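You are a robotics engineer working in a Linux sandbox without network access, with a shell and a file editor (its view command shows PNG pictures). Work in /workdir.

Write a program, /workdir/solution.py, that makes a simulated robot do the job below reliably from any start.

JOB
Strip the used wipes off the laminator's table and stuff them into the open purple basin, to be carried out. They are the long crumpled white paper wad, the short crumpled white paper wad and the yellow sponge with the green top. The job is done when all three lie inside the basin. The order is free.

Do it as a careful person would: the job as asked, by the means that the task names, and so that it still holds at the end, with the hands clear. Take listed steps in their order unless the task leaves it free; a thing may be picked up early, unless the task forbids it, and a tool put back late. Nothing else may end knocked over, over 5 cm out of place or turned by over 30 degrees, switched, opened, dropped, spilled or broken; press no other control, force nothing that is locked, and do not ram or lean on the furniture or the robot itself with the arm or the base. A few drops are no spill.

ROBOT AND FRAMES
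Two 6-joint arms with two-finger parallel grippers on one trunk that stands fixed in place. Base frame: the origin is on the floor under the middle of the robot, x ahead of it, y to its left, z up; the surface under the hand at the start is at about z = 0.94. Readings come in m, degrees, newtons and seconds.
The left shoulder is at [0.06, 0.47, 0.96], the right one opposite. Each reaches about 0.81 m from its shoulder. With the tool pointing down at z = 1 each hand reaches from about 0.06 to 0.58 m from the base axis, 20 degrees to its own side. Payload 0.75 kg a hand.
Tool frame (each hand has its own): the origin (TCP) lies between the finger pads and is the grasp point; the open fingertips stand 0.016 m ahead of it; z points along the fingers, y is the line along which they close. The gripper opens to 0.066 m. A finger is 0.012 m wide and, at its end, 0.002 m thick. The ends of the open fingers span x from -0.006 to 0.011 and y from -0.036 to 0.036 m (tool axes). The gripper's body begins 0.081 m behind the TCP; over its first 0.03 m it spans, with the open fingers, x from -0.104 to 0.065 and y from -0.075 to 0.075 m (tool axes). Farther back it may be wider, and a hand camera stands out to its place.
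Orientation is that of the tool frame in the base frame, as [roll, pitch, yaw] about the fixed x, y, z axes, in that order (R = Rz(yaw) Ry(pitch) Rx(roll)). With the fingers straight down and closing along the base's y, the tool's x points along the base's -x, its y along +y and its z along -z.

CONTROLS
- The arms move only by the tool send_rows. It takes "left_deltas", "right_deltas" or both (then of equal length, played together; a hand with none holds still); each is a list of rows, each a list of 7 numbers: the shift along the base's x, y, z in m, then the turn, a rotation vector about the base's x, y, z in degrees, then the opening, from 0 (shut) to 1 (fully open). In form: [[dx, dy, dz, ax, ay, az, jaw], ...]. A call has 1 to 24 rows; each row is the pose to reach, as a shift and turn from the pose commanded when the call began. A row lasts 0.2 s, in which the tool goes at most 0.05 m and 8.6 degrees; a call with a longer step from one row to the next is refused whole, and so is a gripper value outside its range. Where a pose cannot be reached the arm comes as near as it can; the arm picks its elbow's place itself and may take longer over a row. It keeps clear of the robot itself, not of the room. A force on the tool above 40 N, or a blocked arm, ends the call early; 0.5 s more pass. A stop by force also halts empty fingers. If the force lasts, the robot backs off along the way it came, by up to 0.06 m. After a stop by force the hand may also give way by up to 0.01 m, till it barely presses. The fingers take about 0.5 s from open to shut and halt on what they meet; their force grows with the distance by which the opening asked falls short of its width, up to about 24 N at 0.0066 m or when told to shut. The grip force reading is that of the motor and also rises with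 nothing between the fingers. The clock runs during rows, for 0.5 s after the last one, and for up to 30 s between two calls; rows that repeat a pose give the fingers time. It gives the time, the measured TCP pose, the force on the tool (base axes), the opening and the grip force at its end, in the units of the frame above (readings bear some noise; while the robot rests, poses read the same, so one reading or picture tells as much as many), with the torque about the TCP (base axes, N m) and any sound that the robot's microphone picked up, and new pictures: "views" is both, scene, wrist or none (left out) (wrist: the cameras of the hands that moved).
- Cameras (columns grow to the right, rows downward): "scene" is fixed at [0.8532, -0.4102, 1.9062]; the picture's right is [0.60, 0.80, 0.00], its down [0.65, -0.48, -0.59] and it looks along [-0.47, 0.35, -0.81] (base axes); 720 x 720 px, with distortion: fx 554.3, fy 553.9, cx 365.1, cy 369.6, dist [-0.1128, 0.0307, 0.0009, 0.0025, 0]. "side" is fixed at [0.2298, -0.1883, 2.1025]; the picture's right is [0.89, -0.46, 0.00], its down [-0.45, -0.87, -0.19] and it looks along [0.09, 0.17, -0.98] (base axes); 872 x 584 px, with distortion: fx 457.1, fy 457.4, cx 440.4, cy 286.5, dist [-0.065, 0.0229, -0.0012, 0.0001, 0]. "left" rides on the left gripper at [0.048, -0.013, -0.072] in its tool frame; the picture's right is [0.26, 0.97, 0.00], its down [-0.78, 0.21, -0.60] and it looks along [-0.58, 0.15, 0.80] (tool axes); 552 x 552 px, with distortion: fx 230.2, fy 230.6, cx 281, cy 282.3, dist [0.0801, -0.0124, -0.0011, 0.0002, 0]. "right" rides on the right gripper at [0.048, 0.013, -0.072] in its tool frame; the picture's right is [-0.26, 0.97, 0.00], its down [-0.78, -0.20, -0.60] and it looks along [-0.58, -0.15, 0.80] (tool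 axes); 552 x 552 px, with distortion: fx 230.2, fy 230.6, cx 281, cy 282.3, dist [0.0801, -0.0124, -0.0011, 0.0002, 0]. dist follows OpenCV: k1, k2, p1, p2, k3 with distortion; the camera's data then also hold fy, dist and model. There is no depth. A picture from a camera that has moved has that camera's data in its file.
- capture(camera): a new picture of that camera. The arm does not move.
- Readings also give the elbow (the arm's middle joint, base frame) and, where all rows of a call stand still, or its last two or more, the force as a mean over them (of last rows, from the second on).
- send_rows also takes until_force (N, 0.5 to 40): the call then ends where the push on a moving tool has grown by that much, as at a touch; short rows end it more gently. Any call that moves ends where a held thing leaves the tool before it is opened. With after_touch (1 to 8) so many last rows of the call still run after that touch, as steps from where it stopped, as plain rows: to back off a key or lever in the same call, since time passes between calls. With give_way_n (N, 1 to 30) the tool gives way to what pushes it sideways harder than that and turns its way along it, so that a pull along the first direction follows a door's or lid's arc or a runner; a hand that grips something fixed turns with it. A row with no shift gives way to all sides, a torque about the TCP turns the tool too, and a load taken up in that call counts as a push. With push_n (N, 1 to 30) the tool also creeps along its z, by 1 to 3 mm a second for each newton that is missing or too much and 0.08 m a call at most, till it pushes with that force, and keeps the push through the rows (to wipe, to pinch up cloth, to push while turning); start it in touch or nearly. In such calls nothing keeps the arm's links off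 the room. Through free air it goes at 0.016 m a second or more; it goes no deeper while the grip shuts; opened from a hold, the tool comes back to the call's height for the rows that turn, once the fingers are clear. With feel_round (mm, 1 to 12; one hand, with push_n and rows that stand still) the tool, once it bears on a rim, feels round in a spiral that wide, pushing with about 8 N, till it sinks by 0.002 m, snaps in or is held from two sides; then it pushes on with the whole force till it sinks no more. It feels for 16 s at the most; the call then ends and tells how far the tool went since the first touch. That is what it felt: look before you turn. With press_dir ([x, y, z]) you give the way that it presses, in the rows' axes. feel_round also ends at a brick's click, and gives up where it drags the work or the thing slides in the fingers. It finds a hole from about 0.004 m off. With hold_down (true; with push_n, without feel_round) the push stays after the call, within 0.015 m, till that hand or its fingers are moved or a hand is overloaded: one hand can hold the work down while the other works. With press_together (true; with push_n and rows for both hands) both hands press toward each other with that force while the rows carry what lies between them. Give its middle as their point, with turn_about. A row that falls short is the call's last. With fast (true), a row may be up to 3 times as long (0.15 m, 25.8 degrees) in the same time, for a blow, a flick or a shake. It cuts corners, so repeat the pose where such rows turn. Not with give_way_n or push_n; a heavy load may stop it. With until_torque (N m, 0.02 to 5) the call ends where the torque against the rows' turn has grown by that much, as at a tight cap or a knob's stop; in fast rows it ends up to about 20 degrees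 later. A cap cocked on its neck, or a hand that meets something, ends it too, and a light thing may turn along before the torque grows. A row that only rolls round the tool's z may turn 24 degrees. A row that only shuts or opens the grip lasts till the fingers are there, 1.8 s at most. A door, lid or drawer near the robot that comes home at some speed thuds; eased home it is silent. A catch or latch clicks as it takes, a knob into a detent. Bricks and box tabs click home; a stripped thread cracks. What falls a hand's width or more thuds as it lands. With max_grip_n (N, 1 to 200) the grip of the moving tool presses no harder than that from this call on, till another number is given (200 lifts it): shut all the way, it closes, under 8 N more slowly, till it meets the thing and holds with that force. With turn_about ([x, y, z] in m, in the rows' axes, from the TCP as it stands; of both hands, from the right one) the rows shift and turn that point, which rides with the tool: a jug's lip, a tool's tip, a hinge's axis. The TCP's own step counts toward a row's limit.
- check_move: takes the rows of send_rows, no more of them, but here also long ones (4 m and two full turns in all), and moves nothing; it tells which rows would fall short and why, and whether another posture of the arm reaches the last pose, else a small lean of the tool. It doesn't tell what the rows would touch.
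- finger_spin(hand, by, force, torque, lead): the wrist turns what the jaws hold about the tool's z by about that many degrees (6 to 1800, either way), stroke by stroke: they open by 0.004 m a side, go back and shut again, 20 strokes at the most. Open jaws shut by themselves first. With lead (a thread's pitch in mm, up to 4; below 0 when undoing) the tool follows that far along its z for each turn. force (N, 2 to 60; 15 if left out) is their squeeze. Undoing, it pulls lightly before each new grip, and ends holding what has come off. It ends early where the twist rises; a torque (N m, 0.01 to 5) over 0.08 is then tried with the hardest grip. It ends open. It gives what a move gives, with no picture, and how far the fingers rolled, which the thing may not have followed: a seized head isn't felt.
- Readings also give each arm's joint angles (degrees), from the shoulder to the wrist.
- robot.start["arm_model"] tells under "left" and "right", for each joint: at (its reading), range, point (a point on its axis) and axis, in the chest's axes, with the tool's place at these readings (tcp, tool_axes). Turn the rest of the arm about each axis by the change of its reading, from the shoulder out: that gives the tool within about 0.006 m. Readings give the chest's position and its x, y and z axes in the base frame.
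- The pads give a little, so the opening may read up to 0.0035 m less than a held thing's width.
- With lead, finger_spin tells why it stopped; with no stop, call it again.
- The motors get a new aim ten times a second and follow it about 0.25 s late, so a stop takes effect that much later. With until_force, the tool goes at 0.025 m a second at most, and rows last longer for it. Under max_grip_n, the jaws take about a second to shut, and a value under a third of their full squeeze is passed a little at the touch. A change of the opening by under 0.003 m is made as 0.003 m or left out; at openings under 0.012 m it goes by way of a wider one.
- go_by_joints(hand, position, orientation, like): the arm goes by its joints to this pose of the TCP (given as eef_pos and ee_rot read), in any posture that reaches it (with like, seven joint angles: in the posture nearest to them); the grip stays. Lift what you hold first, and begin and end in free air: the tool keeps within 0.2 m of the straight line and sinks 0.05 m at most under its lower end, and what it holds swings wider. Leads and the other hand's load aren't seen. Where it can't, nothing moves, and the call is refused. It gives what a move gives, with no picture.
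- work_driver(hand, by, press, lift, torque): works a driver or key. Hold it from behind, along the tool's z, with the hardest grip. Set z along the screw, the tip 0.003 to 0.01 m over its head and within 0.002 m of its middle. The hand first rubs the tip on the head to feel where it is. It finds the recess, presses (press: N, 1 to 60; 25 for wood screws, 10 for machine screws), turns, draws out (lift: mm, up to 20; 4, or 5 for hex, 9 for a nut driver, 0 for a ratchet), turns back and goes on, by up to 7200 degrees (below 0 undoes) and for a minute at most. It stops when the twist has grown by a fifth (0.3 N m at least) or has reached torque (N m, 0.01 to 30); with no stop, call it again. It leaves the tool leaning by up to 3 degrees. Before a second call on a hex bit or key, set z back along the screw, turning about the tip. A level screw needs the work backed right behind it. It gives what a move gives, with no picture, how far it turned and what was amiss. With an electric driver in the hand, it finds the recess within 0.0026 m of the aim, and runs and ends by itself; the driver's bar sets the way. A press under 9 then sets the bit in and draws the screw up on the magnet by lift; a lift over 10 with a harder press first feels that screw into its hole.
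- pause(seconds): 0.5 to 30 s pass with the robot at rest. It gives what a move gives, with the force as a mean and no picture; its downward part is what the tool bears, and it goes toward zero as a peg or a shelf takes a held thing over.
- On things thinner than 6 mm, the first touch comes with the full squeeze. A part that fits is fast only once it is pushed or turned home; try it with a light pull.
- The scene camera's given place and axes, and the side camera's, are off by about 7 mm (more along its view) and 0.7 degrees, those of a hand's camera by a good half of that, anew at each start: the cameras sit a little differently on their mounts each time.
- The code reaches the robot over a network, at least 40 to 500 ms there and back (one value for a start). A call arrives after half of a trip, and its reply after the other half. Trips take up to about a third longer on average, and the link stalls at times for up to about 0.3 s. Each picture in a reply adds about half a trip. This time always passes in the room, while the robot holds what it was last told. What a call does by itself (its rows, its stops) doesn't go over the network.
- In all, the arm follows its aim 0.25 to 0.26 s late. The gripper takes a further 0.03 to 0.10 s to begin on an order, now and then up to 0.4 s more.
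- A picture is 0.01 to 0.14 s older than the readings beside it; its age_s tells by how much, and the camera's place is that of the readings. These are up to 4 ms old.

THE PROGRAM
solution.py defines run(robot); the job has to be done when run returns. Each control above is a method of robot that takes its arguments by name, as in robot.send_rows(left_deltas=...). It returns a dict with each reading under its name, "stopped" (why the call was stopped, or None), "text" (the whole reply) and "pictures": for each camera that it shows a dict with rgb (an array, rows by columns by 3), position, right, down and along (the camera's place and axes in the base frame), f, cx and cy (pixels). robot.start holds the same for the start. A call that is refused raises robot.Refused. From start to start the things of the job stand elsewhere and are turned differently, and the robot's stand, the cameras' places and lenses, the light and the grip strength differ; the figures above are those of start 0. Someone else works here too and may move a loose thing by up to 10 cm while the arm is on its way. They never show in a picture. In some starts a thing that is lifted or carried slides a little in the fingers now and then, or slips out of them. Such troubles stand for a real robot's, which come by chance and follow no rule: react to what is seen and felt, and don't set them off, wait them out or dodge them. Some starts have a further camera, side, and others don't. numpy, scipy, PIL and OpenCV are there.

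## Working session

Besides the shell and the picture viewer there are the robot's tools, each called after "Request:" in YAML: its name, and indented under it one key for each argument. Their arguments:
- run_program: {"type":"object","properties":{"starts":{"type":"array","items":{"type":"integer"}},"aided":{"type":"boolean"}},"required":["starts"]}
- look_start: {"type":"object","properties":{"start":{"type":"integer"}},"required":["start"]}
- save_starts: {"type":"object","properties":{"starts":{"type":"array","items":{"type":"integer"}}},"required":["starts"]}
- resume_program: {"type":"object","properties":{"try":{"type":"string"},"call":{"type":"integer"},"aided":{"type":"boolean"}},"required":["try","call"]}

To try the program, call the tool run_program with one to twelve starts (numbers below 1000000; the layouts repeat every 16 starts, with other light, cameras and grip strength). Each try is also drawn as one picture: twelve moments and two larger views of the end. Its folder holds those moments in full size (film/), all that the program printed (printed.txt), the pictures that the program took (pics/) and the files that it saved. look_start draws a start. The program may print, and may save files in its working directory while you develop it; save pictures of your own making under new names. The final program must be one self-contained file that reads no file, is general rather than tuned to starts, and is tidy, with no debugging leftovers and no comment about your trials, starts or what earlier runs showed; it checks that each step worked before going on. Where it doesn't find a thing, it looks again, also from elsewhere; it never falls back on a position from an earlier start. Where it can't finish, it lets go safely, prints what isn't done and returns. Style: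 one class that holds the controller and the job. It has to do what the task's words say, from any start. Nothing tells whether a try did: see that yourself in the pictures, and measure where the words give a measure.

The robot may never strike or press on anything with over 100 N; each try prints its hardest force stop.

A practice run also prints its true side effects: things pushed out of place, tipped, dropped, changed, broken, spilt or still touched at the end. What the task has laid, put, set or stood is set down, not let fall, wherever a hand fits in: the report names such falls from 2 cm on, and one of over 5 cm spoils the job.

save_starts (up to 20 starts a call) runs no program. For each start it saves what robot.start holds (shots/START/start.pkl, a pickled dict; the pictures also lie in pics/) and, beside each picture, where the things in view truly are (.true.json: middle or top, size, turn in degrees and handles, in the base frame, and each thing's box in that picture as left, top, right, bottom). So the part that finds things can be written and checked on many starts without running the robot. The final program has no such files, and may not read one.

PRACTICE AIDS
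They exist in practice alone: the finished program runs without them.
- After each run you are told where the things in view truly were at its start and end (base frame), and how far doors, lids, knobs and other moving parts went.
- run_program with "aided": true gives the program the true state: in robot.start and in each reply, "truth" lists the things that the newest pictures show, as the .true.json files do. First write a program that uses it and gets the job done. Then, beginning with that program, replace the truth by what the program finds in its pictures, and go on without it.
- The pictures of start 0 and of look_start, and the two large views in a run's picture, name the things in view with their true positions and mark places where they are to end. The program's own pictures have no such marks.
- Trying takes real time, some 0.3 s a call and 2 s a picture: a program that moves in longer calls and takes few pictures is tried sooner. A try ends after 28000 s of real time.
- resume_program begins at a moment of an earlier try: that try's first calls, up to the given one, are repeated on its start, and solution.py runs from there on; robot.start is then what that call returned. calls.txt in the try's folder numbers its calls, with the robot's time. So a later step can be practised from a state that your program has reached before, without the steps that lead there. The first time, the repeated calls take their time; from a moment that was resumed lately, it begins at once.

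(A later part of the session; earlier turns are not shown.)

Request:
run_program:
  starts: [160000,171233,182402,193603,99220,112005,208006,224007,240012,256013,272014,288015]

```text
start 160000: the program ran to its end; ended at 161 s after 89 calls; force stops 0; side effects: none; picture: runs/021_start160000/film.png
truly, at the start (base frame, m): crumpled paper wad middle [0.311, 0.269, 0.961], turned -84.0 degrees; purple plastic basin middle [0.485, -0.053, 1.003], turned -90.0 degrees; crumpled paper wad middle [0.598, 0.314, 0.962], turned -157.0 degrees; sponge middle [0.436, -0.417, 0.956]; paper slip middle [0.359, 0.588, 0.94], its own corners [[0.354, 0.608, 0.94], [0.354, 0.568, 0.94], [0.365, 0.568, 0.94], [0.365, 0.608, 0.94]], 100% lying open; emergency stop middle [0.382, 0.749, 0.969], slid to 0.0 (shut 0.0, open 0.007); black foam pad middle [0.625, -0.54, 0.951]; flattened black plastic bag middle [0.622, -0.35, 0.943], its own corners [[0.507, -0.267, 0.94], [0.537, -0.46, 0.948], [0.738, -0.433, 0.94], [0.708, -0.24, 0.948]], 97% lying open; speed knob middle [0.386, 0.816, 0.95], turned to 0.0 degrees (shut -135.0, open 135.0); printed sheet middle [0.678, 0.637, 1.161], its own corners [[0.425, 0.83, 1.162], [0.412, 0.461, 1.161], [0.931, 0.443, 1.161], [0.944, 0.812, 1.162]], 100% lying open; printed sheet middle [0.676, 0.648, 1.162], its own corners [[0.421, 0.84, 1.163], [0.411, 0.47, 1.162], [0.931, 0.456, 1.162], [0.941, 0.826, 1.163]], 100% lying open; printed sheet middle [0.68, 0.64, 1.161], its own corners [[0.429, 0.837, 1.161], [0.412, 0.467, 1.16], [0.931, 0.444, 1.16], [0.948, 0.814, 1.161]], 100% lying open; printed sheet middle [0.677, 0.648, 1.161], its own corners [[0.421, 0.839, 1.161], [0.413, 0.469, 1.16], [0.933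, 0.458, 1.16], [0.941, 0.828, 1.161]], 100% lying open; printed sheet middle [0.68, 0.642, 1.162], its own corners [[0.421, 0.829, 1.163], [0.419, 0.459, 1.162], [0.939, 0.456, 1.162], [0.941, 0.826, 1.163]], 100% lying open; stack of printed sheets middle [0.678, 0.648, 1.144], turned -91.0 degrees; printed sheet middle [0.686, 0.645, 1.162], its own corners [[0.436, 0.844, 1.162], [0.417, 0.474, 1.161], [0.936, 0.447, 1.161], [0.955, 0.817, 1.162]], 100% lying open
truly, at the end (base frame, m): crumpled paper wad middle [0.465, -0.113, 0.965], turned -61.0 degrees; purple plastic basin middle [0.485, -0.053, 1.003], turned -90.0 degrees; crumpled paper wad middle [0.526, -0.046, 0.966], turned 100.0 degrees; sponge middle [0.428, -0.008, 0.96]; paper slip middle [0.359, 0.588, 0.94], its own corners [[0.354, 0.608, 0.94], [0.354, 0.568, 0.94], [0.365, 0.568, 0.94], [0.365, 0.608, 0.94]], 100% lying open; emergency stop middle [0.382, 0.749, 0.969], slid to 0.0 (shut 0.0, open 0.007); black foam pad middle [0.625, -0.54, 0.951]; flattened black plastic bag middle [0.622, -0.35, 0.943], its own corners [[0.507, -0.267, 0.94], [0.537, -0.46, 0.948], [0.738, -0.433, 0.94], [0.708, -0.24, 0.948]], 97% lying open; speed knob middle [0.386, 0.816, 0.95], turned to 0.0 degrees (shut -135.0, open 135.0); printed sheet middle [0.678, 0.637, 1.161], its own corners [[0.425, 0.83, 1.162], [0.412, 0.461, 1.161], [0.931, 0.443, 1.161], [0.944, 0.812, 1.162]], 100% lying open; printed sheet middle [0.676, 0.648, 1.162], its own corners [[0.421, 0.84, 1.163], [0.411, 0.47, 1.162], [0.931, 0.456, 1.162], [0.941, 0.826, 1.163]], 100% lying open; printed sheet middle [0.68, 0.642, 1.162], its own corners [[0.421, 0.829, 1.163], [0.419, 0.459, 1.162], [0.939, 0.456, 1.162], [0.941,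 0.826, 1.163]], 100% lying open; stack of printed sheets middle [0.678, 0.648, 1.144], turned -91.0 degrees; printed sheet middle [0.686, 0.645, 1.162], its own corners [[0.436, 0.844, 1.162], [0.417, 0.474, 1.161], [0.936, 0.447, 1.161], [0.955, 0.817, 1.162]], 100% lying open; printed sheet middle [0.684, 0.651, 1.161], its own corners [[0.425, 0.836, 1.162], [0.423, 0.466, 1.161], [0.943, 0.465, 1.161], [0.945, 0.835, 1.162]], 100% lying open; waste paper pad middle [0.649, 0.608, 0.942], turned -91.0 degrees
truly, parts that move: emergency stop slides from 0 (shut) to 7 (open) mm: 0 at the start, 0 to 0 on the way, 0 at the end; speed knob turns from -135 (shut) to 135 (open) degrees: 0 at the start, 0 to 0 on the way, 0 at the end
All three wipes lie in the basin.

start 171233: the program ran to its end; ended at 172 s after 86 calls; force stops 0; side effects: none; picture: runs/021_start171233/film.png
truly, at the start (base frame, m): crumpled paper wad middle [0.428, 0.223, 0.961], turned 119.0 degrees; purple plastic basin middle [0.495, -0.046, 1.003], turned -89.0 degrees; crumpled paper wad middle [0.628, 0.328, 0.962], turned 158.0 degrees; sponge middle [0.419, -0.362, 0.956]; paper slip middle [0.409, 0.588, 0.94], its own corners [[0.404, 0.608, 0.94], [0.404, 0.568, 0.94], [0.415, 0.568, 0.94], [0.415, 0.608, 0.94]], 100% lying open; emergency stop middle [0.432, 0.749, 0.969], slid to 0.0 (shut 0.0, open 0.007); speed knob middle [0.436, 0.816, 0.95], turned to 0.0 degrees (shut -135.0, open 135.0); black foam pad middle [0.675, -0.54, 0.951]; flattened black plastic bag middle [0.672, -0.35, 0.943], its own corners [[0.557, -0.267, 0.94], [0.587, -0.46, 0.948], [0.788, -0.433, 0.94], [0.758, -0.24, 0.948]], 97% lying open
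truly, at the end (base frame, m): crumpled paper wad middle [0.554, -0.037, 0.965], turned 146.0 degrees; purple plastic basin middle [0.495, -0.046, 1.003], turned -88.0 degrees; crumpled paper wad middle [0.49, -0.08, 0.966], turned 159.0 degrees; sponge middle [0.452, -0.1, 0.99]; paper slip middle [0.409, 0.588, 0.94], its own corners [[0.404, 0.608, 0.94], [0.404, 0.568, 0.94], [0.415, 0.568, 0.94], [0.415, 0.608, 0.94]], 100% lying open; emergency stop middle [0.432, 0.749, 0.969], slid to 0.0 (shut 0.0, open 0.007); black foam pad middle [0.675, -0.54, 0.951]
truly, parts that move: emergency stop slides from 0 (shut) to 7 (open) mm: 0 at the start, 0 to 0 on the way, 0 at the end; speed knob turns from -135 (shut) to 135 (open) degrees: 0 at the start, 0 to 0 on the way, 0 at the end
All three wipes lie in the basin.

start 182402: the program ran to its end; ended at 194 s after 88 calls; force stops 0; side effects: none; picture: runs/021_start182402/film.png
truly, at the start (base frame, m): crumpled paper wad middle [0.44, 0.267, 0.961], turned 122.0 degrees; purple plastic basin middle [0.437, 0.001, 1.003], turned 1.0 degrees; crumpled paper wad middle [0.651, 0.33, 0.962], turned -179.0 degrees; sponge middle [0.303, -0.348, 0.956]; paper slip middle [0.359, 0.638, 0.94], its own corners [[0.354, 0.658, 0.94], [0.354, 0.618, 0.94], [0.365, 0.618, 0.94], [0.365, 0.658, 0.94]], 100% lying open; black foam pad middle [0.625, -0.49, 0.951]; emergency stop middle [0.382, 0.799, 0.969], slid to 0.0 (shut 0.0, open 0.007); flattened black plastic bag middle [0.622, -0.3, 0.943], its own corners [[0.507, -0.217, 0.94], [0.537, -0.41, 0.948], [0.738, -0.383, 0.94], [0.708, -0.19, 0.948]], 97% lying open; printed sheet middle [0.678, 0.687, 1.161], its own corners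 [[0.425, 0.88, 1.162], [0.412, 0.511, 1.161], [0.931, 0.493, 1.161], [0.944, 0.862, 1.162]], 100% lying open; printed sheet middle [0.68, 0.69, 1.161], its own corners [[0.429, 0.887, 1.161], [0.412, 0.517, 1.16], [0.931, 0.494, 1.16], [0.948, 0.864, 1.161]], 100% lying open; printed sheet middle [0.676, 0.698, 1.162], its own corners [[0.421, 0.89, 1.163], [0.411, 0.52, 1.162], [0.931, 0.506, 1.162], [0.941, 0.876, 1.163]], 100% lying open; printed sheet middle [0.68, 0.692, 1.162], its own corners [[0.421, 0.879, 1.163], [0.419, 0.509, 1.162], [0.939, 0.506, 1.162], [0.941, 0.876, 1.163]], 100% lying open; printed sheet middle [0.677, 0.698, 1.161], its own corners [[0.421, 0.889, 1.161], [0.413, 0.519, 1.16], [0.933, 0.508, 1.16], [0.941, 0.878, 1.161]], 100% lying open; stack of printed sheets middle [0.678, 0.698, 1.144], turned -91.0 degrees; printed sheet middle [0.686, 0.695, 1.162], its own corners [[0.436, 0.894, 1.162], [0.417, 0.524, 1.161], [0.936, 0.497, 1.161], [0.955, 0.867, 1.162]], 100% lying open; printed sheet middle [0.684, 0.701, 1.161], its own corners [[0.425, 0.886, 1.162], [0.423, 0.516, 1.161], [0.943, 0.515, 1.161], [0.945, 0.885, 1.162]], 100% lying open
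truly, at the end (base frame, m): crumpled paper wad middle [0.473, 0.052, 0.976], turned 135.0 degrees; purple plastic basin middle [0.437, 0.001, 1.003], turned 1.0 degrees; crumpled paper wad middle [0.435, 0.013, 0.966], turned 142.0 degrees; sponge middle [0.428, -0.051, 0.979]; black foam pad middle [0.625, -0.49, 0.951]; flattened black plastic bag middle [0.622, -0.3, 0.943], its own corners [[0.507, -0.217, 0.94], [0.537, -0.41, 0.948], [0.738, -0.383, 0.94], [0.708, -0.19, 0.948]], 97% lying open; printed sheet middle [0.678, 0.687, 1.161], its own corners [[0.425, 0.88, 1.162], [0.412, 0.511, 1.161], [0.931, 0.493, 1.161], [0.944, 0.862, 1.162]], 100% lying open; printed sheet middle [0.676, 0.698, 1.162], its own corners [[0.421, 0.89, 1.163], [0.411, 0.52, 1.162], [0.931, 0.506, 1.162], [0.941, 0.876, 1.163]], 100% lying open; printed sheet middle [0.68, 0.692, 1.162], its own corners [[0.421, 0.879, 1.163], [0.419, 0.509, 1.162], [0.939, 0.506, 1.162], [0.941, 0.876, 1.163]], 100% lying open; stack of printed sheets middle [0.678, 0.698, 1.144], turned -91.0 degrees
truly, parts that move: emergency stop slides from 0 (shut) to 7 (open) mm: 0 at the start, 0 to 0 on the way, 0 at the end; conveyor belt slides from -3 (shut) to 3 (open) mm: 0 at the start, 0 to 0 on the way, -0 at the end
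All three wipes lie in the basin.

start 193603: the program ran to its end; ended at 181 s after 88 calls; force stops 0; side effects: none; picture: runs/021_start193603/film.png
truly, at the start (base frame, m): crumpled paper wad middle [0.414, 0.244, 0.961], turned -32.0 degrees; purple plastic basin middle [0.485, -0.053, 1.003], turned -90.0 degrees; crumpled paper wad middle [0.656, 0.301, 0.962], turned 115.0 degrees; sponge middle [0.341, -0.359, 0.956]; paper slip middle [0.359, 0.588, 0.94], its own corners [[0.354, 0.608, 0.94], [0.354, 0.568, 0.94], [0.365, 0.568, 0.94], [0.365, 0.608, 0.94]], 100% lying open; emergency stop middle [0.382, 0.749, 0.969], slid to 0.0 (shut 0.0, open 0.007); black foam pad middle [0.625, -0.54, 0.951]; flattened black plastic bag middle [0.622, -0.35, 0.943], its own corners [[0.507, -0.267, 0.94], [0.537, -0.46, 0.948], [0.738, -0.433, 0.94], [0.708, -0.24, 0.948]], 97% lying open; printed sheet middle [0.678, 0.637, 1.161], its own corners [[0.425, 0.83, 1.162], [0.412, 0.461, 1.161], [0.931, 0.443, 1.161], [0.944, 0.812, 1.162]], 100% lying open; speed knob middle [0.386, 0.816, 0.95], turned to 0.0 degrees (shut -135.0, open 135.0); printed sheet middle [0.676, 0.648, 1.162], its own corners [[0.421, 0.84, 1.163], [0.411, 0.47, 1.162], [0.931, 0.456, 1.162], [0.941, 0.826, 1.163]], 100% lying open; printed sheet middle [0.68, 0.64, 1.161], its own corners [[0.429, 0.837, 1.161], [0.412, 0.467, 1.16], [0.931, 0.444, 1.16], [0.948, 0.814, 1.161]], 100% lying open; printed sheet middle [0.677, 0.648, 1.161], its own corners [[0.421, 0.839, 1.161], [0.413, 0.469, 1.16], [0.933, 0.458, 1.16], [0.941, 0.828, 1.161]], 100% lying open; printed sheet middle [0.68, 0.642, 1.162], its own corners [[0.421, 0.829, 1.163], [0.419,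 0.459, 1.162], [0.939, 0.456, 1.162], [0.941, 0.826, 1.163]], 100% lying open; stack of printed sheets middle [0.678, 0.648, 1.144], turned -91.0 degrees; printed sheet middle [0.686, 0.645, 1.162], its own corners [[0.436, 0.844, 1.162], [0.417, 0.474, 1.161], [0.936, 0.447, 1.161], [0.955, 0.817, 1.162]], 100% lying open
truly, at the end (base frame, m): crumpled paper wad middle [0.462, -0.122, 0.965], turned -30.0 degrees; purple plastic basin middle [0.485, -0.053, 1.003], turned -90.0 degrees; crumpled paper wad middle [0.517, -0.047, 0.966], turned 107.0 degrees; sponge middle [0.443, -0.014, 0.977]; black foam pad middle [0.625, -0.54, 0.951]; flattened black plastic bag middle [0.622, -0.35, 0.943], its own corners [[0.507, -0.267, 0.94], [0.537, -0.46, 0.948], [0.738, -0.433, 0.94], [0.708, -0.24, 0.948]], 97% lying open; printed sheet middle [0.678, 0.637, 1.161], its own corners [[0.425, 0.83, 1.162], [0.412, 0.461, 1.161], [0.931, 0.443, 1.161], [0.944, 0.812, 1.162]], 100% lying open; printed sheet middle [0.676, 0.648, 1.162], its own corners [[0.421, 0.84, 1.163], [0.411, 0.47, 1.162], [0.931, 0.456, 1.162], [0.941, 0.826, 1.163]], 100% lying open; printed sheet middle [0.68, 0.642, 1.162], its own corners [[0.421, 0.829, 1.163], [0.419, 0.459, 1.162], [0.939, 0.456, 1.162], [0.941, 0.826, 1.163]], 100% lying open; stack of printed sheets middle [0.678, 0.648, 1.144], turned -91.0 degrees; printed sheet middle [0.686, 0.645, 1.162], its own corners [[0.436, 0.844, 1.162], [0.417, 0.474, 1.161], [0.936, 0.447, 1.161], [0.955, 0.817, 1.162]], 100% lying open; waste paper pad middle [0.649, 0.608, 0.942], turned -91.0 degrees
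truly, parts that move: emergency stop slides from 0 (shut) to 7 (open) mm: 0 at the start, 0 to 0 on the way, 0 at the end; speed knob turns from -135 (shut) to 135 (open) degrees: 0 at the start, 0 to 0 on the way, 0 at the end; conveyor belt slides from -3 (shut) to 3 (open) mm: -0 at the start, -0 to -0 on the way, 0 at the end
All three wipes lie in the basin.

start 99220: the program ran to its end; ended at 170 s after 99 calls; force stops 0; side effects: none; picture: runs/021_start99220/film.png
truly, at the start (base frame, m): crumpled paper wad middle [0.461, 0.337, 0.961], turned 125.0 degrees; purple plastic basin middle [0.535, -0.003, 1.003], turned -90.0 degrees; crumpled paper wad middle [0.703, 0.357, 0.962], turned -92.0 degrees; sponge middle [0.423, -0.383, 0.956]; paper slip middle [0.409, 0.638, 0.94], its own corners [[0.404, 0.658, 0.94], [0.404, 0.618, 0.94], [0.415, 0.618, 0.94], [0.415, 0.658, 0.94]], 100% lying open; emergency stop middle [0.432, 0.799, 0.969], slid to 0.0 (shut 0.0, open 0.007); black foam pad middle [0.675, -0.49, 0.951]
truly, at the end (base frame, m): crumpled paper wad middle [0.516, -0.071, 0.965], turned 141.0 degrees; purple plastic basin middle [0.535, -0.003, 1.003], turned -90.0 degrees; crumpled paper wad middle [0.568, 0.002, 0.966], turned -76.0 degrees; sponge middle [0.484, 0.035, 0.973]; paper slip middle [0.409, 0.638, 0.94], its own corners [[0.404, 0.658, 0.94], [0.404, 0.618, 0.94], [0.415, 0.618, 0.94], [0.415, 0.658, 0.94]], 100% lying open; black foam pad middle [0.675, -0.49, 0.951]
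truly, parts that move: emergency stop slides from 0 (shut) to 7 (open) mm: 0 at the start, 0 to 0 on the way, 0 at the end; conveyor belt slides from -3 (shut) to 3 (open) mm: 0 at the start, 0 to 0 on the way, 0 at the end
All three wipes lie in the basin.

start 112005: the program ran to its end; ended at 163 s after 86 calls; force stops 0; side effects: none; picture: runs/021_start112005/film.png
truly, at the start (base frame, m): crumpled paper wad middle [0.38, 0.183, 0.961], turned 9.0 degrees; purple plastic basin middle [0.535, -0.053, 1.003], turned -90.0 degrees; crumpled paper wad middle [0.75, 0.33, 0.962], turned -164.0 degrees; sponge middle [0.477, -0.399, 0.956]; paper slip middle [0.409, 0.588, 0.94], its own corners [[0.404, 0.608, 0.94], [0.404, 0.568, 0.94], [0.415, 0.568, 0.94], [0.415, 0.608, 0.94]], 100% lying open; emergency stop middle [0.432, 0.749, 0.969], slid to 0.0 (shut 0.0, open 0.007); speed knob middle [0.436, 0.816, 0.95], turned to 0.0 degrees (shut -135.0, open 135.0); black foam pad middle [0.675, -0.54, 0.951]; flattened black plastic bag middle [0.672, -0.35, 0.943], its own corners [[0.557, -0.267, 0.94], [0.587, -0.46, 0.948], [0.788, -0.433, 0.94], [0.758, -0.24, 0.948]], 97% lying open
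truly, at the end (base frame, m): crumpled paper wad middle [0.51, -0.122, 0.965], turned -55.0 degrees; purple plastic basin middle [0.535, -0.053, 1.003], turned -90.0 degrees; crumpled paper wad middle [0.567, -0.042, 0.966], turned 98.0 degrees; sponge middle [0.486, 0.002, 0.961]; paper slip middle [0.409, 0.588, 0.94], its own corners [[0.404, 0.608, 0.94], [0.404, 0.568, 0.94], [0.415, 0.568, 0.94], [0.415, 0.608, 0.94]], 100% lying open; emergency stop middle [0.432, 0.749, 0.969], slid to 0.0 (shut 0.0, open 0.007); speed knob middle [0.436, 0.816, 0.95], turned to 0.0 degrees (shut -135.0, open 135.0); black foam pad middle [0.675, -0.54, 0.951]
truly, parts that move: emergency stop slides from 0 (shut) to 7 (open) mm: 0 at the start, 0 to 0 on the way, 0 at the end; speed knob turns from -135 (shut) to 135 (open) degrees: 0 at the start, 0 to 0 on the way, 0 at the end; conveyor belt slides from -3 (shut) to 3 (open) mm: 0 at the start, 0 to 0 on the way, 0 at the end
All three wipes lie in the basin.

start 208006: the program ran to its end; ended at 150 s after 86 calls; force stops 0; side effects: none; picture: runs/021_start208006/film.png
truly, at the start (base frame, m): crumpled paper wad middle [0.441, 0.213, 0.961], turned -175.0 degrees; purple plastic basin middle [0.485, -0.053, 1.003], turned -90.0 degrees; crumpled paper wad middle [0.627, 0.263, 0.962], turned 98.0 degrees; sponge middle [0.403, -0.43, 0.956]; paper slip middle [0.359, 0.588, 0.94], its own corners [[0.354, 0.608, 0.94], [0.354, 0.568, 0.94], [0.365, 0.568, 0.94], [0.365, 0.608, 0.94]], 100% lying open; emergency stop middle [0.382, 0.749, 0.969], slid to 0.0 (shut 0.0, open 0.007); black foam pad middle [0.625, -0.54, 0.951]; flattened black plastic bag middle [0.622, -0.35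, 0.943], its own corners [[0.507, -0.267, 0.94], [0.537, -0.46, 0.948], [0.738, -0.433, 0.94], [0.708, -0.24, 0.948]], 97% lying open; speed knob middle [0.386, 0.816, 0.95], turned to 0.0 degrees (shut -135.0, open 135.0); printed sheet middle [0.678, 0.637, 1.161], its own corners [[0.425, 0.83, 1.162], [0.412, 0.461, 1.161], [0.931, 0.443, 1.161], [0.944, 0.812, 1.162]], 100% lying open; printed sheet middle [0.676, 0.648, 1.162], its own corners [[0.421, 0.84, 1.163], [0.411, 0.47, 1.162], [0.931, 0.456, 1.162], [0.941, 0.826, 1.163]], 100% lying open; printed sheet middle [0.68, 0.64, 1.161], its own corners [[0.429, 0.837, 1.161], [0.412, 0.467, 1.16], [0.931, 0.444, 1.16], [0.948, 0.814, 1.161]], 100% lying open; printed sheet middle [0.677, 0.648, 1.161], its own corners [[0.421, 0.839, 1.161], [0.413, 0.469, 1.16], [0.933, 0.458, 1.16], [0.941, 0.828, 1.161]], 100% lying open; printed sheet middle [0.68, 0.642, 1.162], its own corners [[0.421, 0.829, 1.163], [0.419, 0.459, 1.162], [0.939, 0.456, 1.162], [0.941, 0.826, 1.163]], 100% lying open; stack of printed sheets middle [0.678, 0.648, 1.144], turned -91.0 degrees; printed sheet middle [0.686, 0.645, 1.162], its own corners [[0.436, 0.844, 1.162], [0.417, 0.474, 1.161], [0.936, 0.447, 1.161], [0.955, 0.817, 1.162]], 100% lying open
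truly, at the end (base frame, m): crumpled paper wad middle [0.538, -0.034, 0.965], turned 143.0 degrees; purple plastic basin middle [0.485, -0.053, 1.003], turned -90.0 degrees; crumpled paper wad middle [0.478, -0.075, 0.966], turned 139.0 degrees; sponge middle [0.461, -0.115, 0.983]; paper slip middle [0.359, 0.588, 0.94], its own corners [[0.354, 0.608, 0.94], [0.354, 0.568, 0.94], [0.365, 0.568, 0.94], [0.365, 0.608, 0.94]], 100% lying open; black foam pad middle [0.625, -0.54, 0.951]; flattened black plastic bag middle [0.622, -0.35, 0.943], its own corners [[0.507, -0.267, 0.94], [0.537, -0.46, 0.948], [0.738, -0.433, 0.94], [0.708, -0.24, 0.948]], 97% lying open; printed sheet middle [0.678, 0.637, 1.161], its own corners [[0.425, 0.83, 1.162], [0.412, 0.461, 1.161], [0.931, 0.443, 1.161], [0.944, 0.812, 1.162]], 100% lying open; printed sheet middle [0.676, 0.648, 1.162], its own corners [[0.421, 0.84, 1.163], [0.411, 0.47, 1.162], [0.931, 0.456, 1.162], [0.941, 0.826, 1.163]], 100% lying open; printed sheet middle [0.68, 0.642, 1.162], its own corners [[0.421, 0.829, 1.163], [0.419, 0.459, 1.162], [0.939, 0.456, 1.162], [0.941, 0.826, 1.163]], 100% lying open; stack of printed sheets middle [0.678, 0.648, 1.144], turned -91.0 degrees; printed sheet middle [0.686, 0.645, 1.162], its own corners [[0.436, 0.844, 1.162], [0.417, 0.474, 1.161], [0.936, 0.447, 1.161], [0.955, 0.817, 1.162]], 100% lying open; waste paper pad middle [0.649, 0.608, 0.942], turned -91.0 degrees; waste paper pad middle [0.672, 0.606, 0.966], turned -91.0 degrees; stack of printed sheets middle [0.706, 0.644, 1.113], turned -90.0 degrees
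truly, parts that move: emergency stop slides from 0 (shut) to 7 (open) mm: 0 at the start, 0 to 0 on the way, 0 at the end; speed knob turns from -135 (shut) to 135 (open) degrees: 0 at the start, 0 to 0 on the way, 0 at the end; conveyor belt slides from -3 (shut) to 3 (open) mm: 0 at the start, 0 to 0 on the way, 0 at the end; green start button slides from 0 (shut) to 5 (open) mm: -0 at the start, -0 to -0 on the way, -0 at the end
All three wipes lie in the basin.

start 224007: the program ran to its end; ended at 144 s after 86 calls; force stops 0; side effects: none; picture: runs/021_start224007/film.png
truly, at the start (base frame, m): crumpled paper wad middle [0.385, 0.331, 0.961], turned 146.0 degrees; purple plastic basin middle [0.483, 0.02, 1.003], turned -3.0 degrees; crumpled paper wad middle [0.66, 0.253, 0.962], turned -4.0 degrees; sponge middle [0.431, -0.385, 0.956]; paper slip middle [0.359, 0.638, 0.94], its own corners [[0.354, 0.658, 0.94], [0.354, 0.618, 0.94], [0.365, 0.618, 0.94], [0.365, 0.658, 0.94]], 100% lying open; black foam pad middle [0.625, -0.49, 0.951]; emergency stop middle [0.382, 0.799, 0.969], slid to 0.0 (shut 0.0, open 0.007); flattened black plastic bag middle [0.622, -0.3, 0.943], its own corners [[0.507, -0.217, 0.94], [0.537, -0.41, 0.948], [0.738, -0.383, 0.94], [0.708, -0.19, 0.948]], 97% lying open; printed sheet middle [0.678, 0.687, 1.161], its own corners [[0.425, 0.88, 1.162], [0.412, 0.511, 1.161], [0.931, 0.493, 1.161], [0.944, 0.862, 1.162]], 100% lying open; printed sheet middle [0.68, 0.69, 1.161], its own corners [[0.429, 0.887, 1.161], [0.412, 0.517, 1.16], [0.931, 0.494, 1.16], [0.948, 0.864, 1.161]], 100% lying open; printed sheet middle [0.676, 0.698, 1.162], its own corners [[0.421, 0.89, 1.163], [0.411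, 0.52, 1.162], [0.931, 0.506, 1.162], [0.941, 0.876, 1.163]], 100% lying open; printed sheet middle [0.68, 0.692, 1.162], its own corners [[0.421, 0.879, 1.163], [0.419, 0.509, 1.162], [0.939, 0.506, 1.162], [0.941, 0.876, 1.163]], 100% lying open; printed sheet middle [0.677, 0.698, 1.161], its own corners [[0.421, 0.889, 1.161], [0.413, 0.519, 1.16], [0.933, 0.508, 1.16], [0.941, 0.878, 1.161]], 100% lying open; stack of printed sheets middle [0.678, 0.698, 1.144], turned -91.0 degrees; printed sheet middle [0.686, 0.695, 1.162], its own corners [[0.436, 0.894, 1.162], [0.417, 0.524, 1.161], [0.936, 0.497, 1.161], [0.955, 0.867, 1.162]], 100% lying open; printed sheet middle [0.684, 0.701, 1.161], its own corners [[0.425, 0.886, 1.162], [0.423, 0.516, 1.161], [0.943, 0.515, 1.161], [0.945, 0.885, 1.162]], 100% lying open
truly, at the end (base frame, m): crumpled paper wad middle [0.514, 0.064, 0.976], turned 138.0 degrees; purple plastic basin middle [0.483, 0.02, 1.003], turned -3.0 degrees; crumpled paper wad middle [0.473, 0.023, 0.966], turned -45.0 degrees; sponge middle [0.445, 0.005, 0.989]; paper slip middle [0.359, 0.638, 0.94], its own corners [[0.354, 0.658, 0.94], [0.354, 0.618, 0.94], [0.365, 0.618, 0.94], [0.365, 0.658, 0.94]], 100% lying open; emergency stop middle [0.382, 0.799, 0.969], slid to 0.0 (shut 0.0, open 0.007); black foam pad middle [0.625, -0.49, 0.951]; flattened black plastic bag middle [0.622, -0.3, 0.943], its own corners [[0.507, -0.217, 0.94], [0.537, -0.41, 0.948], [0.738, -0.383, 0.94], [0.708, -0.19, 0.948]], 97% lying open; printed sheet middle [0.678, 0.687, 1.161], its own corners [[0.425, 0.88, 1.162], [0.412, 0.511, 1.161], [0.931, 0.493, 1.161], [0.944, 0.862, 1.162]], 100% lying open; printed sheet middle [0.676, 0.698, 1.162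], its own corners [[0.421, 0.89, 1.163], [0.411, 0.52, 1.162], [0.931, 0.506, 1.162], [0.941, 0.876, 1.163]], 100% lying open; printed sheet middle [0.68, 0.692, 1.162], its own corners [[0.421, 0.879, 1.163], [0.419, 0.509, 1.162], [0.939, 0.506, 1.162], [0.941, 0.876, 1.163]], 100% lying open; stack of printed sheets middle [0.678, 0.698, 1.144], turned -91.0 degrees
truly, parts that move: emergency stop slides from 0 (shut) to 7 (open) mm: 0 at the start, 0 to 0 on the way, 0 at the end; conveyor belt slides from -3 (shut) to 3 (open) mm: -0 at the start, -0 to -0 on the way, -0 at the end
All three wipes lie in the basin.

start 240012: the program ran to its end; ended at 151 s after 88 calls; force stops 0; side effects: none; picture: runs/021_start240012/film.png
truly, at the start (base frame, m): crumpled paper wad middle [0.307, 0.21, 0.961], turned 31.0 degrees; purple plastic basin middle [0.485, -0.053, 1.003], turned -90.0 degrees; crumpled paper wad middle [0.565, 0.255, 0.962], turned 54.0 degrees; sponge middle [0.437, -0.46, 0.956]; paper slip middle [0.359, 0.588, 0.94], its own corners [[0.354, 0.608, 0.94], [0.354, 0.568, 0.94], [0.365, 0.568, 0.94], [0.365, 0.608, 0.94]], 100% lying open; emergency stop middle [0.382, 0.749, 0.969], slid to 0.0 (shut 0.0, open 0.007); black foam pad middle [0.625, -0.54, 0.951]; flattened black plastic bag middle [0.622, -0.35, 0.943], its own corners [[0.507, -0.267, 0.94], [0.537, -0.46, 0.948], [0.738, -0.433, 0.94], [0.708, -0.24, 0.948]], 97% lying open; speed knob middle [0.386, 0.816, 0.95], turned to 0.0 degrees (shut -135.0, open 135.0); printed sheet middle [0.678, 0.637, 1.161], its own corners [[0.425, 0.83, 1.162], [0.412, 0.461, 1.161], [0.931, 0.443, 1.161], [0.944, 0.812, 1.162]], 100% lying open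; printed sheet middle [0.676, 0.648, 1.162], its own corners [[0.421, 0.84, 1.163], [0.411, 0.47, 1.162], [0.931, 0.456, 1.162], [0.941, 0.826, 1.163]], 100% lying open; printed sheet middle [0.68, 0.64, 1.161], its own corners [[0.429, 0.837, 1.161], [0.412, 0.467, 1.16], [0.931, 0.444, 1.16], [0.948, 0.814, 1.161]], 100% lying open; printed sheet middle [0.677, 0.648, 1.161], its own corners [[0.421, 0.839, 1.161], [0.413, 0.469, 1.16], [0.933, 0.458, 1.16], [0.941, 0.828, 1.161]], 100% lying open; printed sheet middle [0.68, 0.642, 1.162], its own corners [[0.421, 0.829, 1.163], [0.419, 0.459, 1.162], [0.939, 0.456, 1.162], [0.941, 0.826, 1.163]], 100% lying open; stack of printed sheets middle [0.678, 0.648, 1.144], turned -91.0 degrees; printed sheet middle [0.686, 0.645, 1.162], its own corners [[0.436, 0.844, 1.162], [0.417, 0.474, 1.161], [0.936, 0.447, 1.161], [0.955, 0.817, 1.162]], 100% lying open
truly, at the end (base frame, m): crumpled paper wad middle [0.453, -0.106, 0.965], turned -58.0 degrees; purple plastic basin middle [0.485, -0.053, 1.003], turned -90.0 degrees; crumpled paper wad middle [0.519, -0.055, 0.966], turned -82.0 degrees; sponge middle [0.42, -0.025, 0.977]; paper slip middle [0.359, 0.588, 0.94], its own corners [[0.354, 0.608, 0.94], [0.354, 0.568, 0.94], [0.365, 0.568, 0.94], [0.365, 0.608, 0.94]], 100% lying open; emergency stop middle [0.382, 0.749, 0.969], slid to 0.0 (shut 0.0, open 0.007); black foam pad middle [0.625, -0.54, 0.951]; flattened black plastic bag middle [0.622, -0.35, 0.943], its own corners [[0.507, -0.267, 0.94], [0.537, -0.46, 0.948], [0.738, -0.433, 0.94], [0.708, -0.24, 0.948]], 97% lying open; speed knob middle [0.386, 0.816, 0.95], turned to 0.0 degrees (shut -135.0, open 135.0); printed sheet middle [0.678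, 0.637, 1.161], its own corners [[0.425, 0.83, 1.162], [0.412, 0.461, 1.161], [0.931, 0.443, 1.161], [0.944, 0.812, 1.162]], 100% lying open; printed sheet middle [0.676, 0.648, 1.162], its own corners [[0.421, 0.84, 1.163], [0.411, 0.47, 1.162], [0.931, 0.456, 1.162], [0.941, 0.826, 1.163]], 100% lying open; printed sheet middle [0.68, 0.642, 1.162], its own corners [[0.421, 0.829, 1.163], [0.419, 0.459, 1.162], [0.939, 0.456, 1.162], [0.941, 0.826, 1.163]], 100% lying open; stack of printed sheets middle [0.678, 0.648, 1.144], turned -91.0 degrees; printed sheet middle [0.686, 0.645, 1.162], its own corners [[0.436, 0.844, 1.162], [0.417, 0.474, 1.161], [0.936, 0.447, 1.161], [0.955, 0.817, 1.162]], 100% lying open; printed sheet middle [0.684, 0.651, 1.161], its own corners [[0.425, 0.836, 1.162], [0.423, 0.466, 1.161], [0.943, 0.465, 1.161], [0.945, 0.835, 1.162]], 100% lying open; green start button middle [0.443, 0.816, 0.955], slid to -0.0 (shut 0.0, open 0.005)
truly, parts that move: emergency stop slides from 0 (shut) to 7 (open) mm: 0 at the start, 0 to 0 on the way, 0 at the end; speed knob turns from -135 (shut) to 135 (open) degrees: 0 at the start, 0 to 0 on the way, 0 at the end; red stop button slides from 0 (shut) to 5 (open) mm: -0 at the start, -0 to -0 on the way, -0 at the end; green start button slides from 0 (shut) to 5 (open) mm: -0 at the start, -0 to -0 on the way, -0 at the end
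All three wipes lie in the basin.

start 256013: the program ran to its end; ended at 161 s after 88 calls; force stops 0; side effects: none; picture: runs/021_start256013/film.png
truly, at the start (base frame, m): crumpled paper wad middle [0.411, 0.307, 0.961], turned 148.0 degrees; purple plastic basin middle [0.535, -0.003, 1.003], turned -90.0 degrees; crumpled paper wad middle [0.635, 0.367, 0.962], turned -109.0 degrees; sponge middle [0.446, -0.28, 0.956]; paper slip middle [0.409, 0.638, 0.94], its own corners [[0.404, 0.658, 0.94], [0.404, 0.618, 0.94], [0.415, 0.618, 0.94], [0.415, 0.658, 0.94]], 100% lying open; emergency stop middle [0.432, 0.799, 0.969], slid to 0.0 (shut 0.0, open 0.007); black foam pad middle [0.675, -0.49, 0.951]
truly, at the end (base frame, m): crumpled paper wad middle [0.586, 0.029, 0.965], turned 163.0 degrees; purple plastic basin middle [0.535, -0.003, 1.003], turned -90.0 degrees; crumpled paper wad middle [0.531, -0.044, 0.966], turned 176.0 degrees; sponge middle [0.49, 0.038, 0.974]; paper slip middle [0.409, 0.638, 0.94], its own corners [[0.404, 0.658, 0.94], [0.404, 0.618, 0.94], [0.415, 0.618, 0.94], [0.415, 0.658, 0.94]], 100% lying open; emergency stop middle [0.432, 0.799, 0.969], slid to 0.0 (shut 0.0, open 0.007); black foam pad middle [0.675, -0.49, 0.951]
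truly, parts that move: emergency stop slides from 0 (shut) to 7 (open) mm: 0 at the start, 0 to 0 on the way, 0 at the end
All three wipes lie in the basin.

start 272014: the program ran to its end; ended at 148 s after 86 calls; force stops 0; side effects: none; picture: runs/021_start272014/film.png
truly, at the start (base frame, m): crumpled paper wad middle [0.406, 0.288, 0.961], turned 179.0 degrees; purple plastic basin middle [0.489, 0.032, 1.003], turned 169.0 degrees; crumpled paper wad middle [0.728, 0.347, 0.962], turned 154.0 degrees; sponge middle [0.437, -0.306, 0.956]; emergency stop middle [0.432, 0.799, 0.969], slid to 0.0 (shut 0.0, open 0.007); black foam pad middle [0.675, -0.49, 0.951]
truly, at the end (base frame, m): crumpled paper wad middle [0.536, 0.078, 0.965], turned 154.0 degrees; purple plastic basin middle [0.489, 0.032, 1.003], turned 168.0 degrees; crumpled paper wad middle [0.485, 0.039, 0.966], turned 132.0 degrees; sponge middle [0.416, 0.052, 0.979]; black foam pad middle [0.675, -0.49, 0.951]
truly, parts that move: emergency stop slides from 0 (shut) to 7 (open) mm: 0 at the start, 0 to 0 on the way, 0 at the end; conveyor belt slides from -3 (shut) to 3 (open) mm: -0 at the start, -0 to -0 on the way, -0 at the end
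All three wipes lie in the basin.

start 288015: the program ran to its end; ended at 175 s after 88 calls; force stops 0; side effects: none; picture: runs/021_start288015/film.png
truly, at the start (base frame, m): crumpled paper wad middle [0.33, 0.21, 0.961], turned -45.0 degrees; purple plastic basin middle [0.383, -0.074, 1.003], turned -5.0 degrees; crumpled paper wad middle [0.59, 0.273, 0.962], turned 56.0 degrees; sponge middle [0.435, -0.463, 0.956]; paper slip middle [0.359, 0.538, 0.94], its own corners [[0.354, 0.558, 0.94], [0.354, 0.518, 0.94], [0.365, 0.518, 0.94], [0.365, 0.558, 0.94]], 100% lying open; emergency stop middle [0.382, 0.699, 0.969], slid to 0.0 (shut 0.0, open 0.007); speed knob middle [0.386, 0.766, 0.95], turned to 0.0 degrees (shut -135.0, open 135.0); flattened black plastic bag middle [0.622, -0.4, 0.943], its own corners [[0.507, -0.317, 0.94], [0.537, -0.51, 0.948], [0.738, -0.483, 0.94], [0.708, -0.29, 0.948]], 97% lying open; printed sheet middle [0.678, 0.587, 1.161], its own corners [[0.425, 0.78, 1.162], [0.412, 0.411, 1.161], [0.931, 0.393, 1.161], [0.944, 0.762, 1.162]], 100% lying open; printed sheet middle [0.676, 0.598, 1.162], its own corners [[0.421, 0.79, 1.163], [0.411, 0.42, 1.162], [0.931, 0.406, 1.162], [0.941, 0.776, 1.163]], 100% lying open; printed sheet middle [0.677, 0.598, 1.161], its own corners [[0.421, 0.789, 1.161], [0.413, 0.419, 1.16], [0.933, 0.408, 1.16], [0.941, 0.778, 1.161]], 100% lying open; printed sheet middle [0.68, 0.59, 1.161], its own corners [[0.429, 0.787, 1.161], [0.412, 0.417, 1.16], [0.931, 0.394, 1.16], [0.948, 0.764, 1.161]], 100% lying open; printed sheet middle [0.68, 0.592, 1.162], its own corners [[0.421, 0.779, 1.163], [0.419, 0.409, 1.162], [0.939, 0.406, 1.162], [0.941, 0.776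, 1.163]], 100% lying open; stack of printed sheets middle [0.678, 0.598, 1.144], turned -91.0 degrees; black foam pad middle [0.625, -0.59, 0.951]; printed sheet middle [0.684, 0.601, 1.161], its own corners [[0.425, 0.786, 1.162], [0.423, 0.416, 1.161], [0.943, 0.415, 1.161], [0.945, 0.785, 1.162]], 100% lying open
truly, at the end (base frame, m): crumpled paper wad middle [0.438, -0.061, 0.976], turned -54.0 degrees; purple plastic basin middle [0.383, -0.074, 1.003], turned -5.0 degrees; crumpled paper wad middle [0.381, -0.075, 0.966], turned -43.0 degrees; sponge middle [0.365, -0.003, 0.981]; paper slip middle [0.359, 0.538, 0.94], its own corners [[0.354, 0.558, 0.94], [0.354, 0.518, 0.94], [0.365, 0.518, 0.94], [0.365, 0.558, 0.94]], 100% lying open; emergency stop middle [0.382, 0.699, 0.969], slid to 0.0 (shut 0.0, open 0.007); flattened black plastic bag middle [0.622, -0.4, 0.943], its own corners [[0.507, -0.317, 0.94], [0.537, -0.51, 0.948], [0.738, -0.483, 0.94], [0.708, -0.29, 0.948]], 97% lying open; printed sheet middle [0.678, 0.587, 1.161], its own corners [[0.425, 0.78, 1.162], [0.412, 0.411, 1.161], [0.931, 0.393, 1.161], [0.944, 0.762, 1.162]], 100% lying open; printed sheet middle [0.676, 0.598, 1.162], its own corners [[0.421, 0.79, 1.163], [0.411, 0.42, 1.162], [0.931, 0.406, 1.162], [0.941, 0.776, 1.163]], 100% lying open; printed sheet middle [0.68, 0.592, 1.162], its own corners [[0.421, 0.779, 1.163], [0.419, 0.409, 1.162], [0.939, 0.406, 1.162], [0.941, 0.776, 1.163]], 100% lying open; stack of printed sheets middle [0.678, 0.598, 1.144], turned -91.0 degrees; black foam pad middle [0.625, -0.59, 0.951]; printed sheet middle [0.684, 0.601, 1.161], its own corners [[0.425, 0.786, 1.162], [0.423, 0.416, 1.161], [0.943, 0.415, 1.161], [0.945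, 0.785, 1.162]], 100% lying open; printed sheet middle [0.686, 0.595, 1.162], its own corners [[0.436, 0.794, 1.162], [0.417, 0.424, 1.161], [0.936, 0.397, 1.161], [0.955, 0.767, 1.162]], 100% lying open; waste paper pad middle [0.649, 0.558, 0.942], turned -91.0 degrees; stack of printed sheets middle [0.706, 0.594, 1.113], turned -90.0 degrees
truly, parts that move: emergency stop slides from 0 (shut) to 7 (open) mm: 0 at the start, 0 to 0 on the way, 0 at the end; speed knob turns from -135 (shut) to 135 (open) degrees: 0 at the start, 0 to 0 on the way, 0 at the end; green start button slides from 0 (shut) to 5 (open) mm: -0 at the start, -0 to -0 on the way, -0 at the end
All three wipes lie in the basin.
```

```bash
cd /workdir && md5sum solution.py dev/core.py && ls runs | grep '^021' && ls runs/021_start171233 && python3 - <<'E'
import numpy as np
# basin xy, short wad, long wad, sponge (true end places as reported by run 021)
d={160000:([.485,-.053],[.465,-.113,.965],[.526,-.046,.966],[.428,-.008,.96]),
171233:([.495,-.046],[.554,-.037,.965],[.49,-.08,.966],[.452,-.1,.99]),
182402:([.437,.001],[.473,.052,.976],[.435,.013,.966],[.428,-.051,.979]),
193603:([.485,-.053],[.462,-.122,.965],[.517,-.047,.966],[.443,-.014,.977]),
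99220:([.535,-.003],[.516,-.071,.965],[.568,.002,.966],[.484,.035,.973]),
112005:([.535,-.053],[.51,-.122,.965],[.567,-.042,.966],[.486,.002,.961]),
208006:([.485,-.053],[.538,-.034,.965],[.478,-.075,.966],[.461,-.115,.983]),
224007:([.483,.02],[.514,.064,.976],[.473,.023,.966],[.445,.005,.989]),
240012:([.485,-.053],[.453,-.106,.965],[.519,-.055,.966],[.42,-.025,.977]),
256013:([.535,-.003],[.586,.029,.965],[.531,-.044,.966],[.49,.038,.974]),
272014:([.489,.032],[.536,.078,.965],[.485,.039,.966],[.416,.052,.979]),
288015:([.383,-.074],[.438,-.061,.976],[.381,-.075,.966],[.365,-.003,.981])}
for k,(b,*w) in d.items():
    w=np.array(w); print(k,'radius',np.linalg.norm(w[:,:2]-b,axis=1).round(3),'z max',w[:,2].max())
E
cat runs/021_start*/printed.txt | sort | uniq -c; grep -il -E "thud|slip|stopped" runs/021_start*/calls.txt
```

```text
a63c11cbcda256f1540228b92aa10d7a  solution.py
a63c11cbcda256f1540228b92aa10d7a  dev/core.py
021_start112005
021_start160000
021_start171233
021_start182402
021_start193603
021_start208006
021_start224007
021_start240012
021_start256013
021_start272014
021_start288015
021_start99220
calls.txt
film
film.png
pics
printed.txt
solution.py
160000 radius [0.063 0.042 0.073] z max 0.966
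171233 radius [0.06  0.034 0.069] z max 0.99
182402 radius [0.062 0.012 0.053] z max 0.979
193603 radius [0.073 0.033 0.057] z max 0.977
99220 radius [0.071 0.033 0.064] z max 0.973
112005 radius [0.073 0.034 0.074] z max 0.966
208006 radius [0.056 0.023 0.066] z max 0.983
224007 radius [0.054 0.01  0.041] z max 0.989
240012 radius [0.062 0.034 0.071] z max 0.977
256013 radius [0.06  0.041 0.061] z max 0.974
272014 radius [0.066 0.008 0.076] z max 0.979
288015 radius [0.057 0.002 0.073] z max 0.981
     12 All three wipes lie in the basin.
```

View /workdir/runs/021_start171233/film.png

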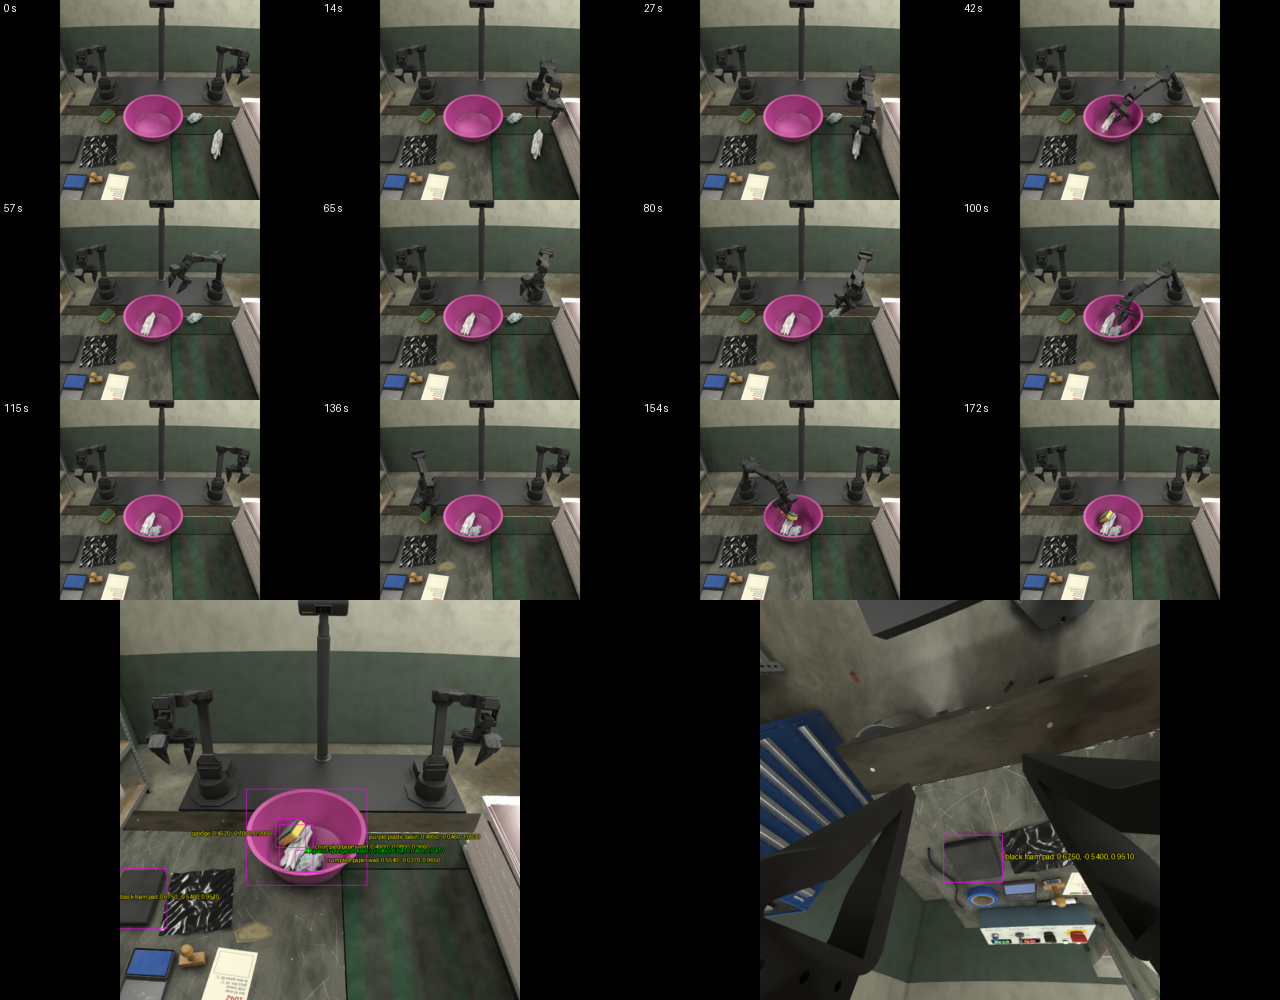

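View /workdir/runs/021_start99220/film.png

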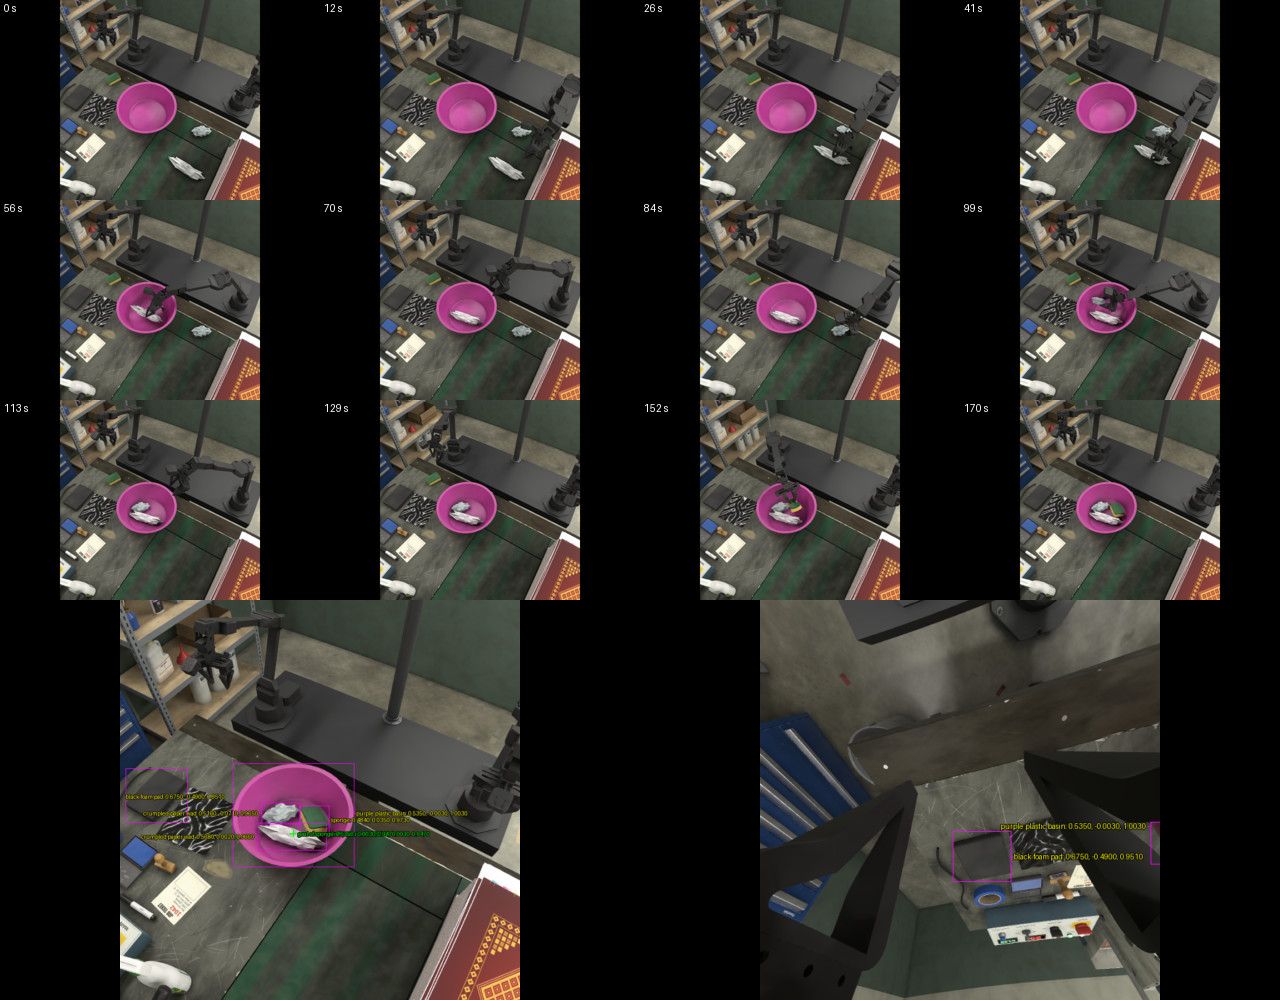

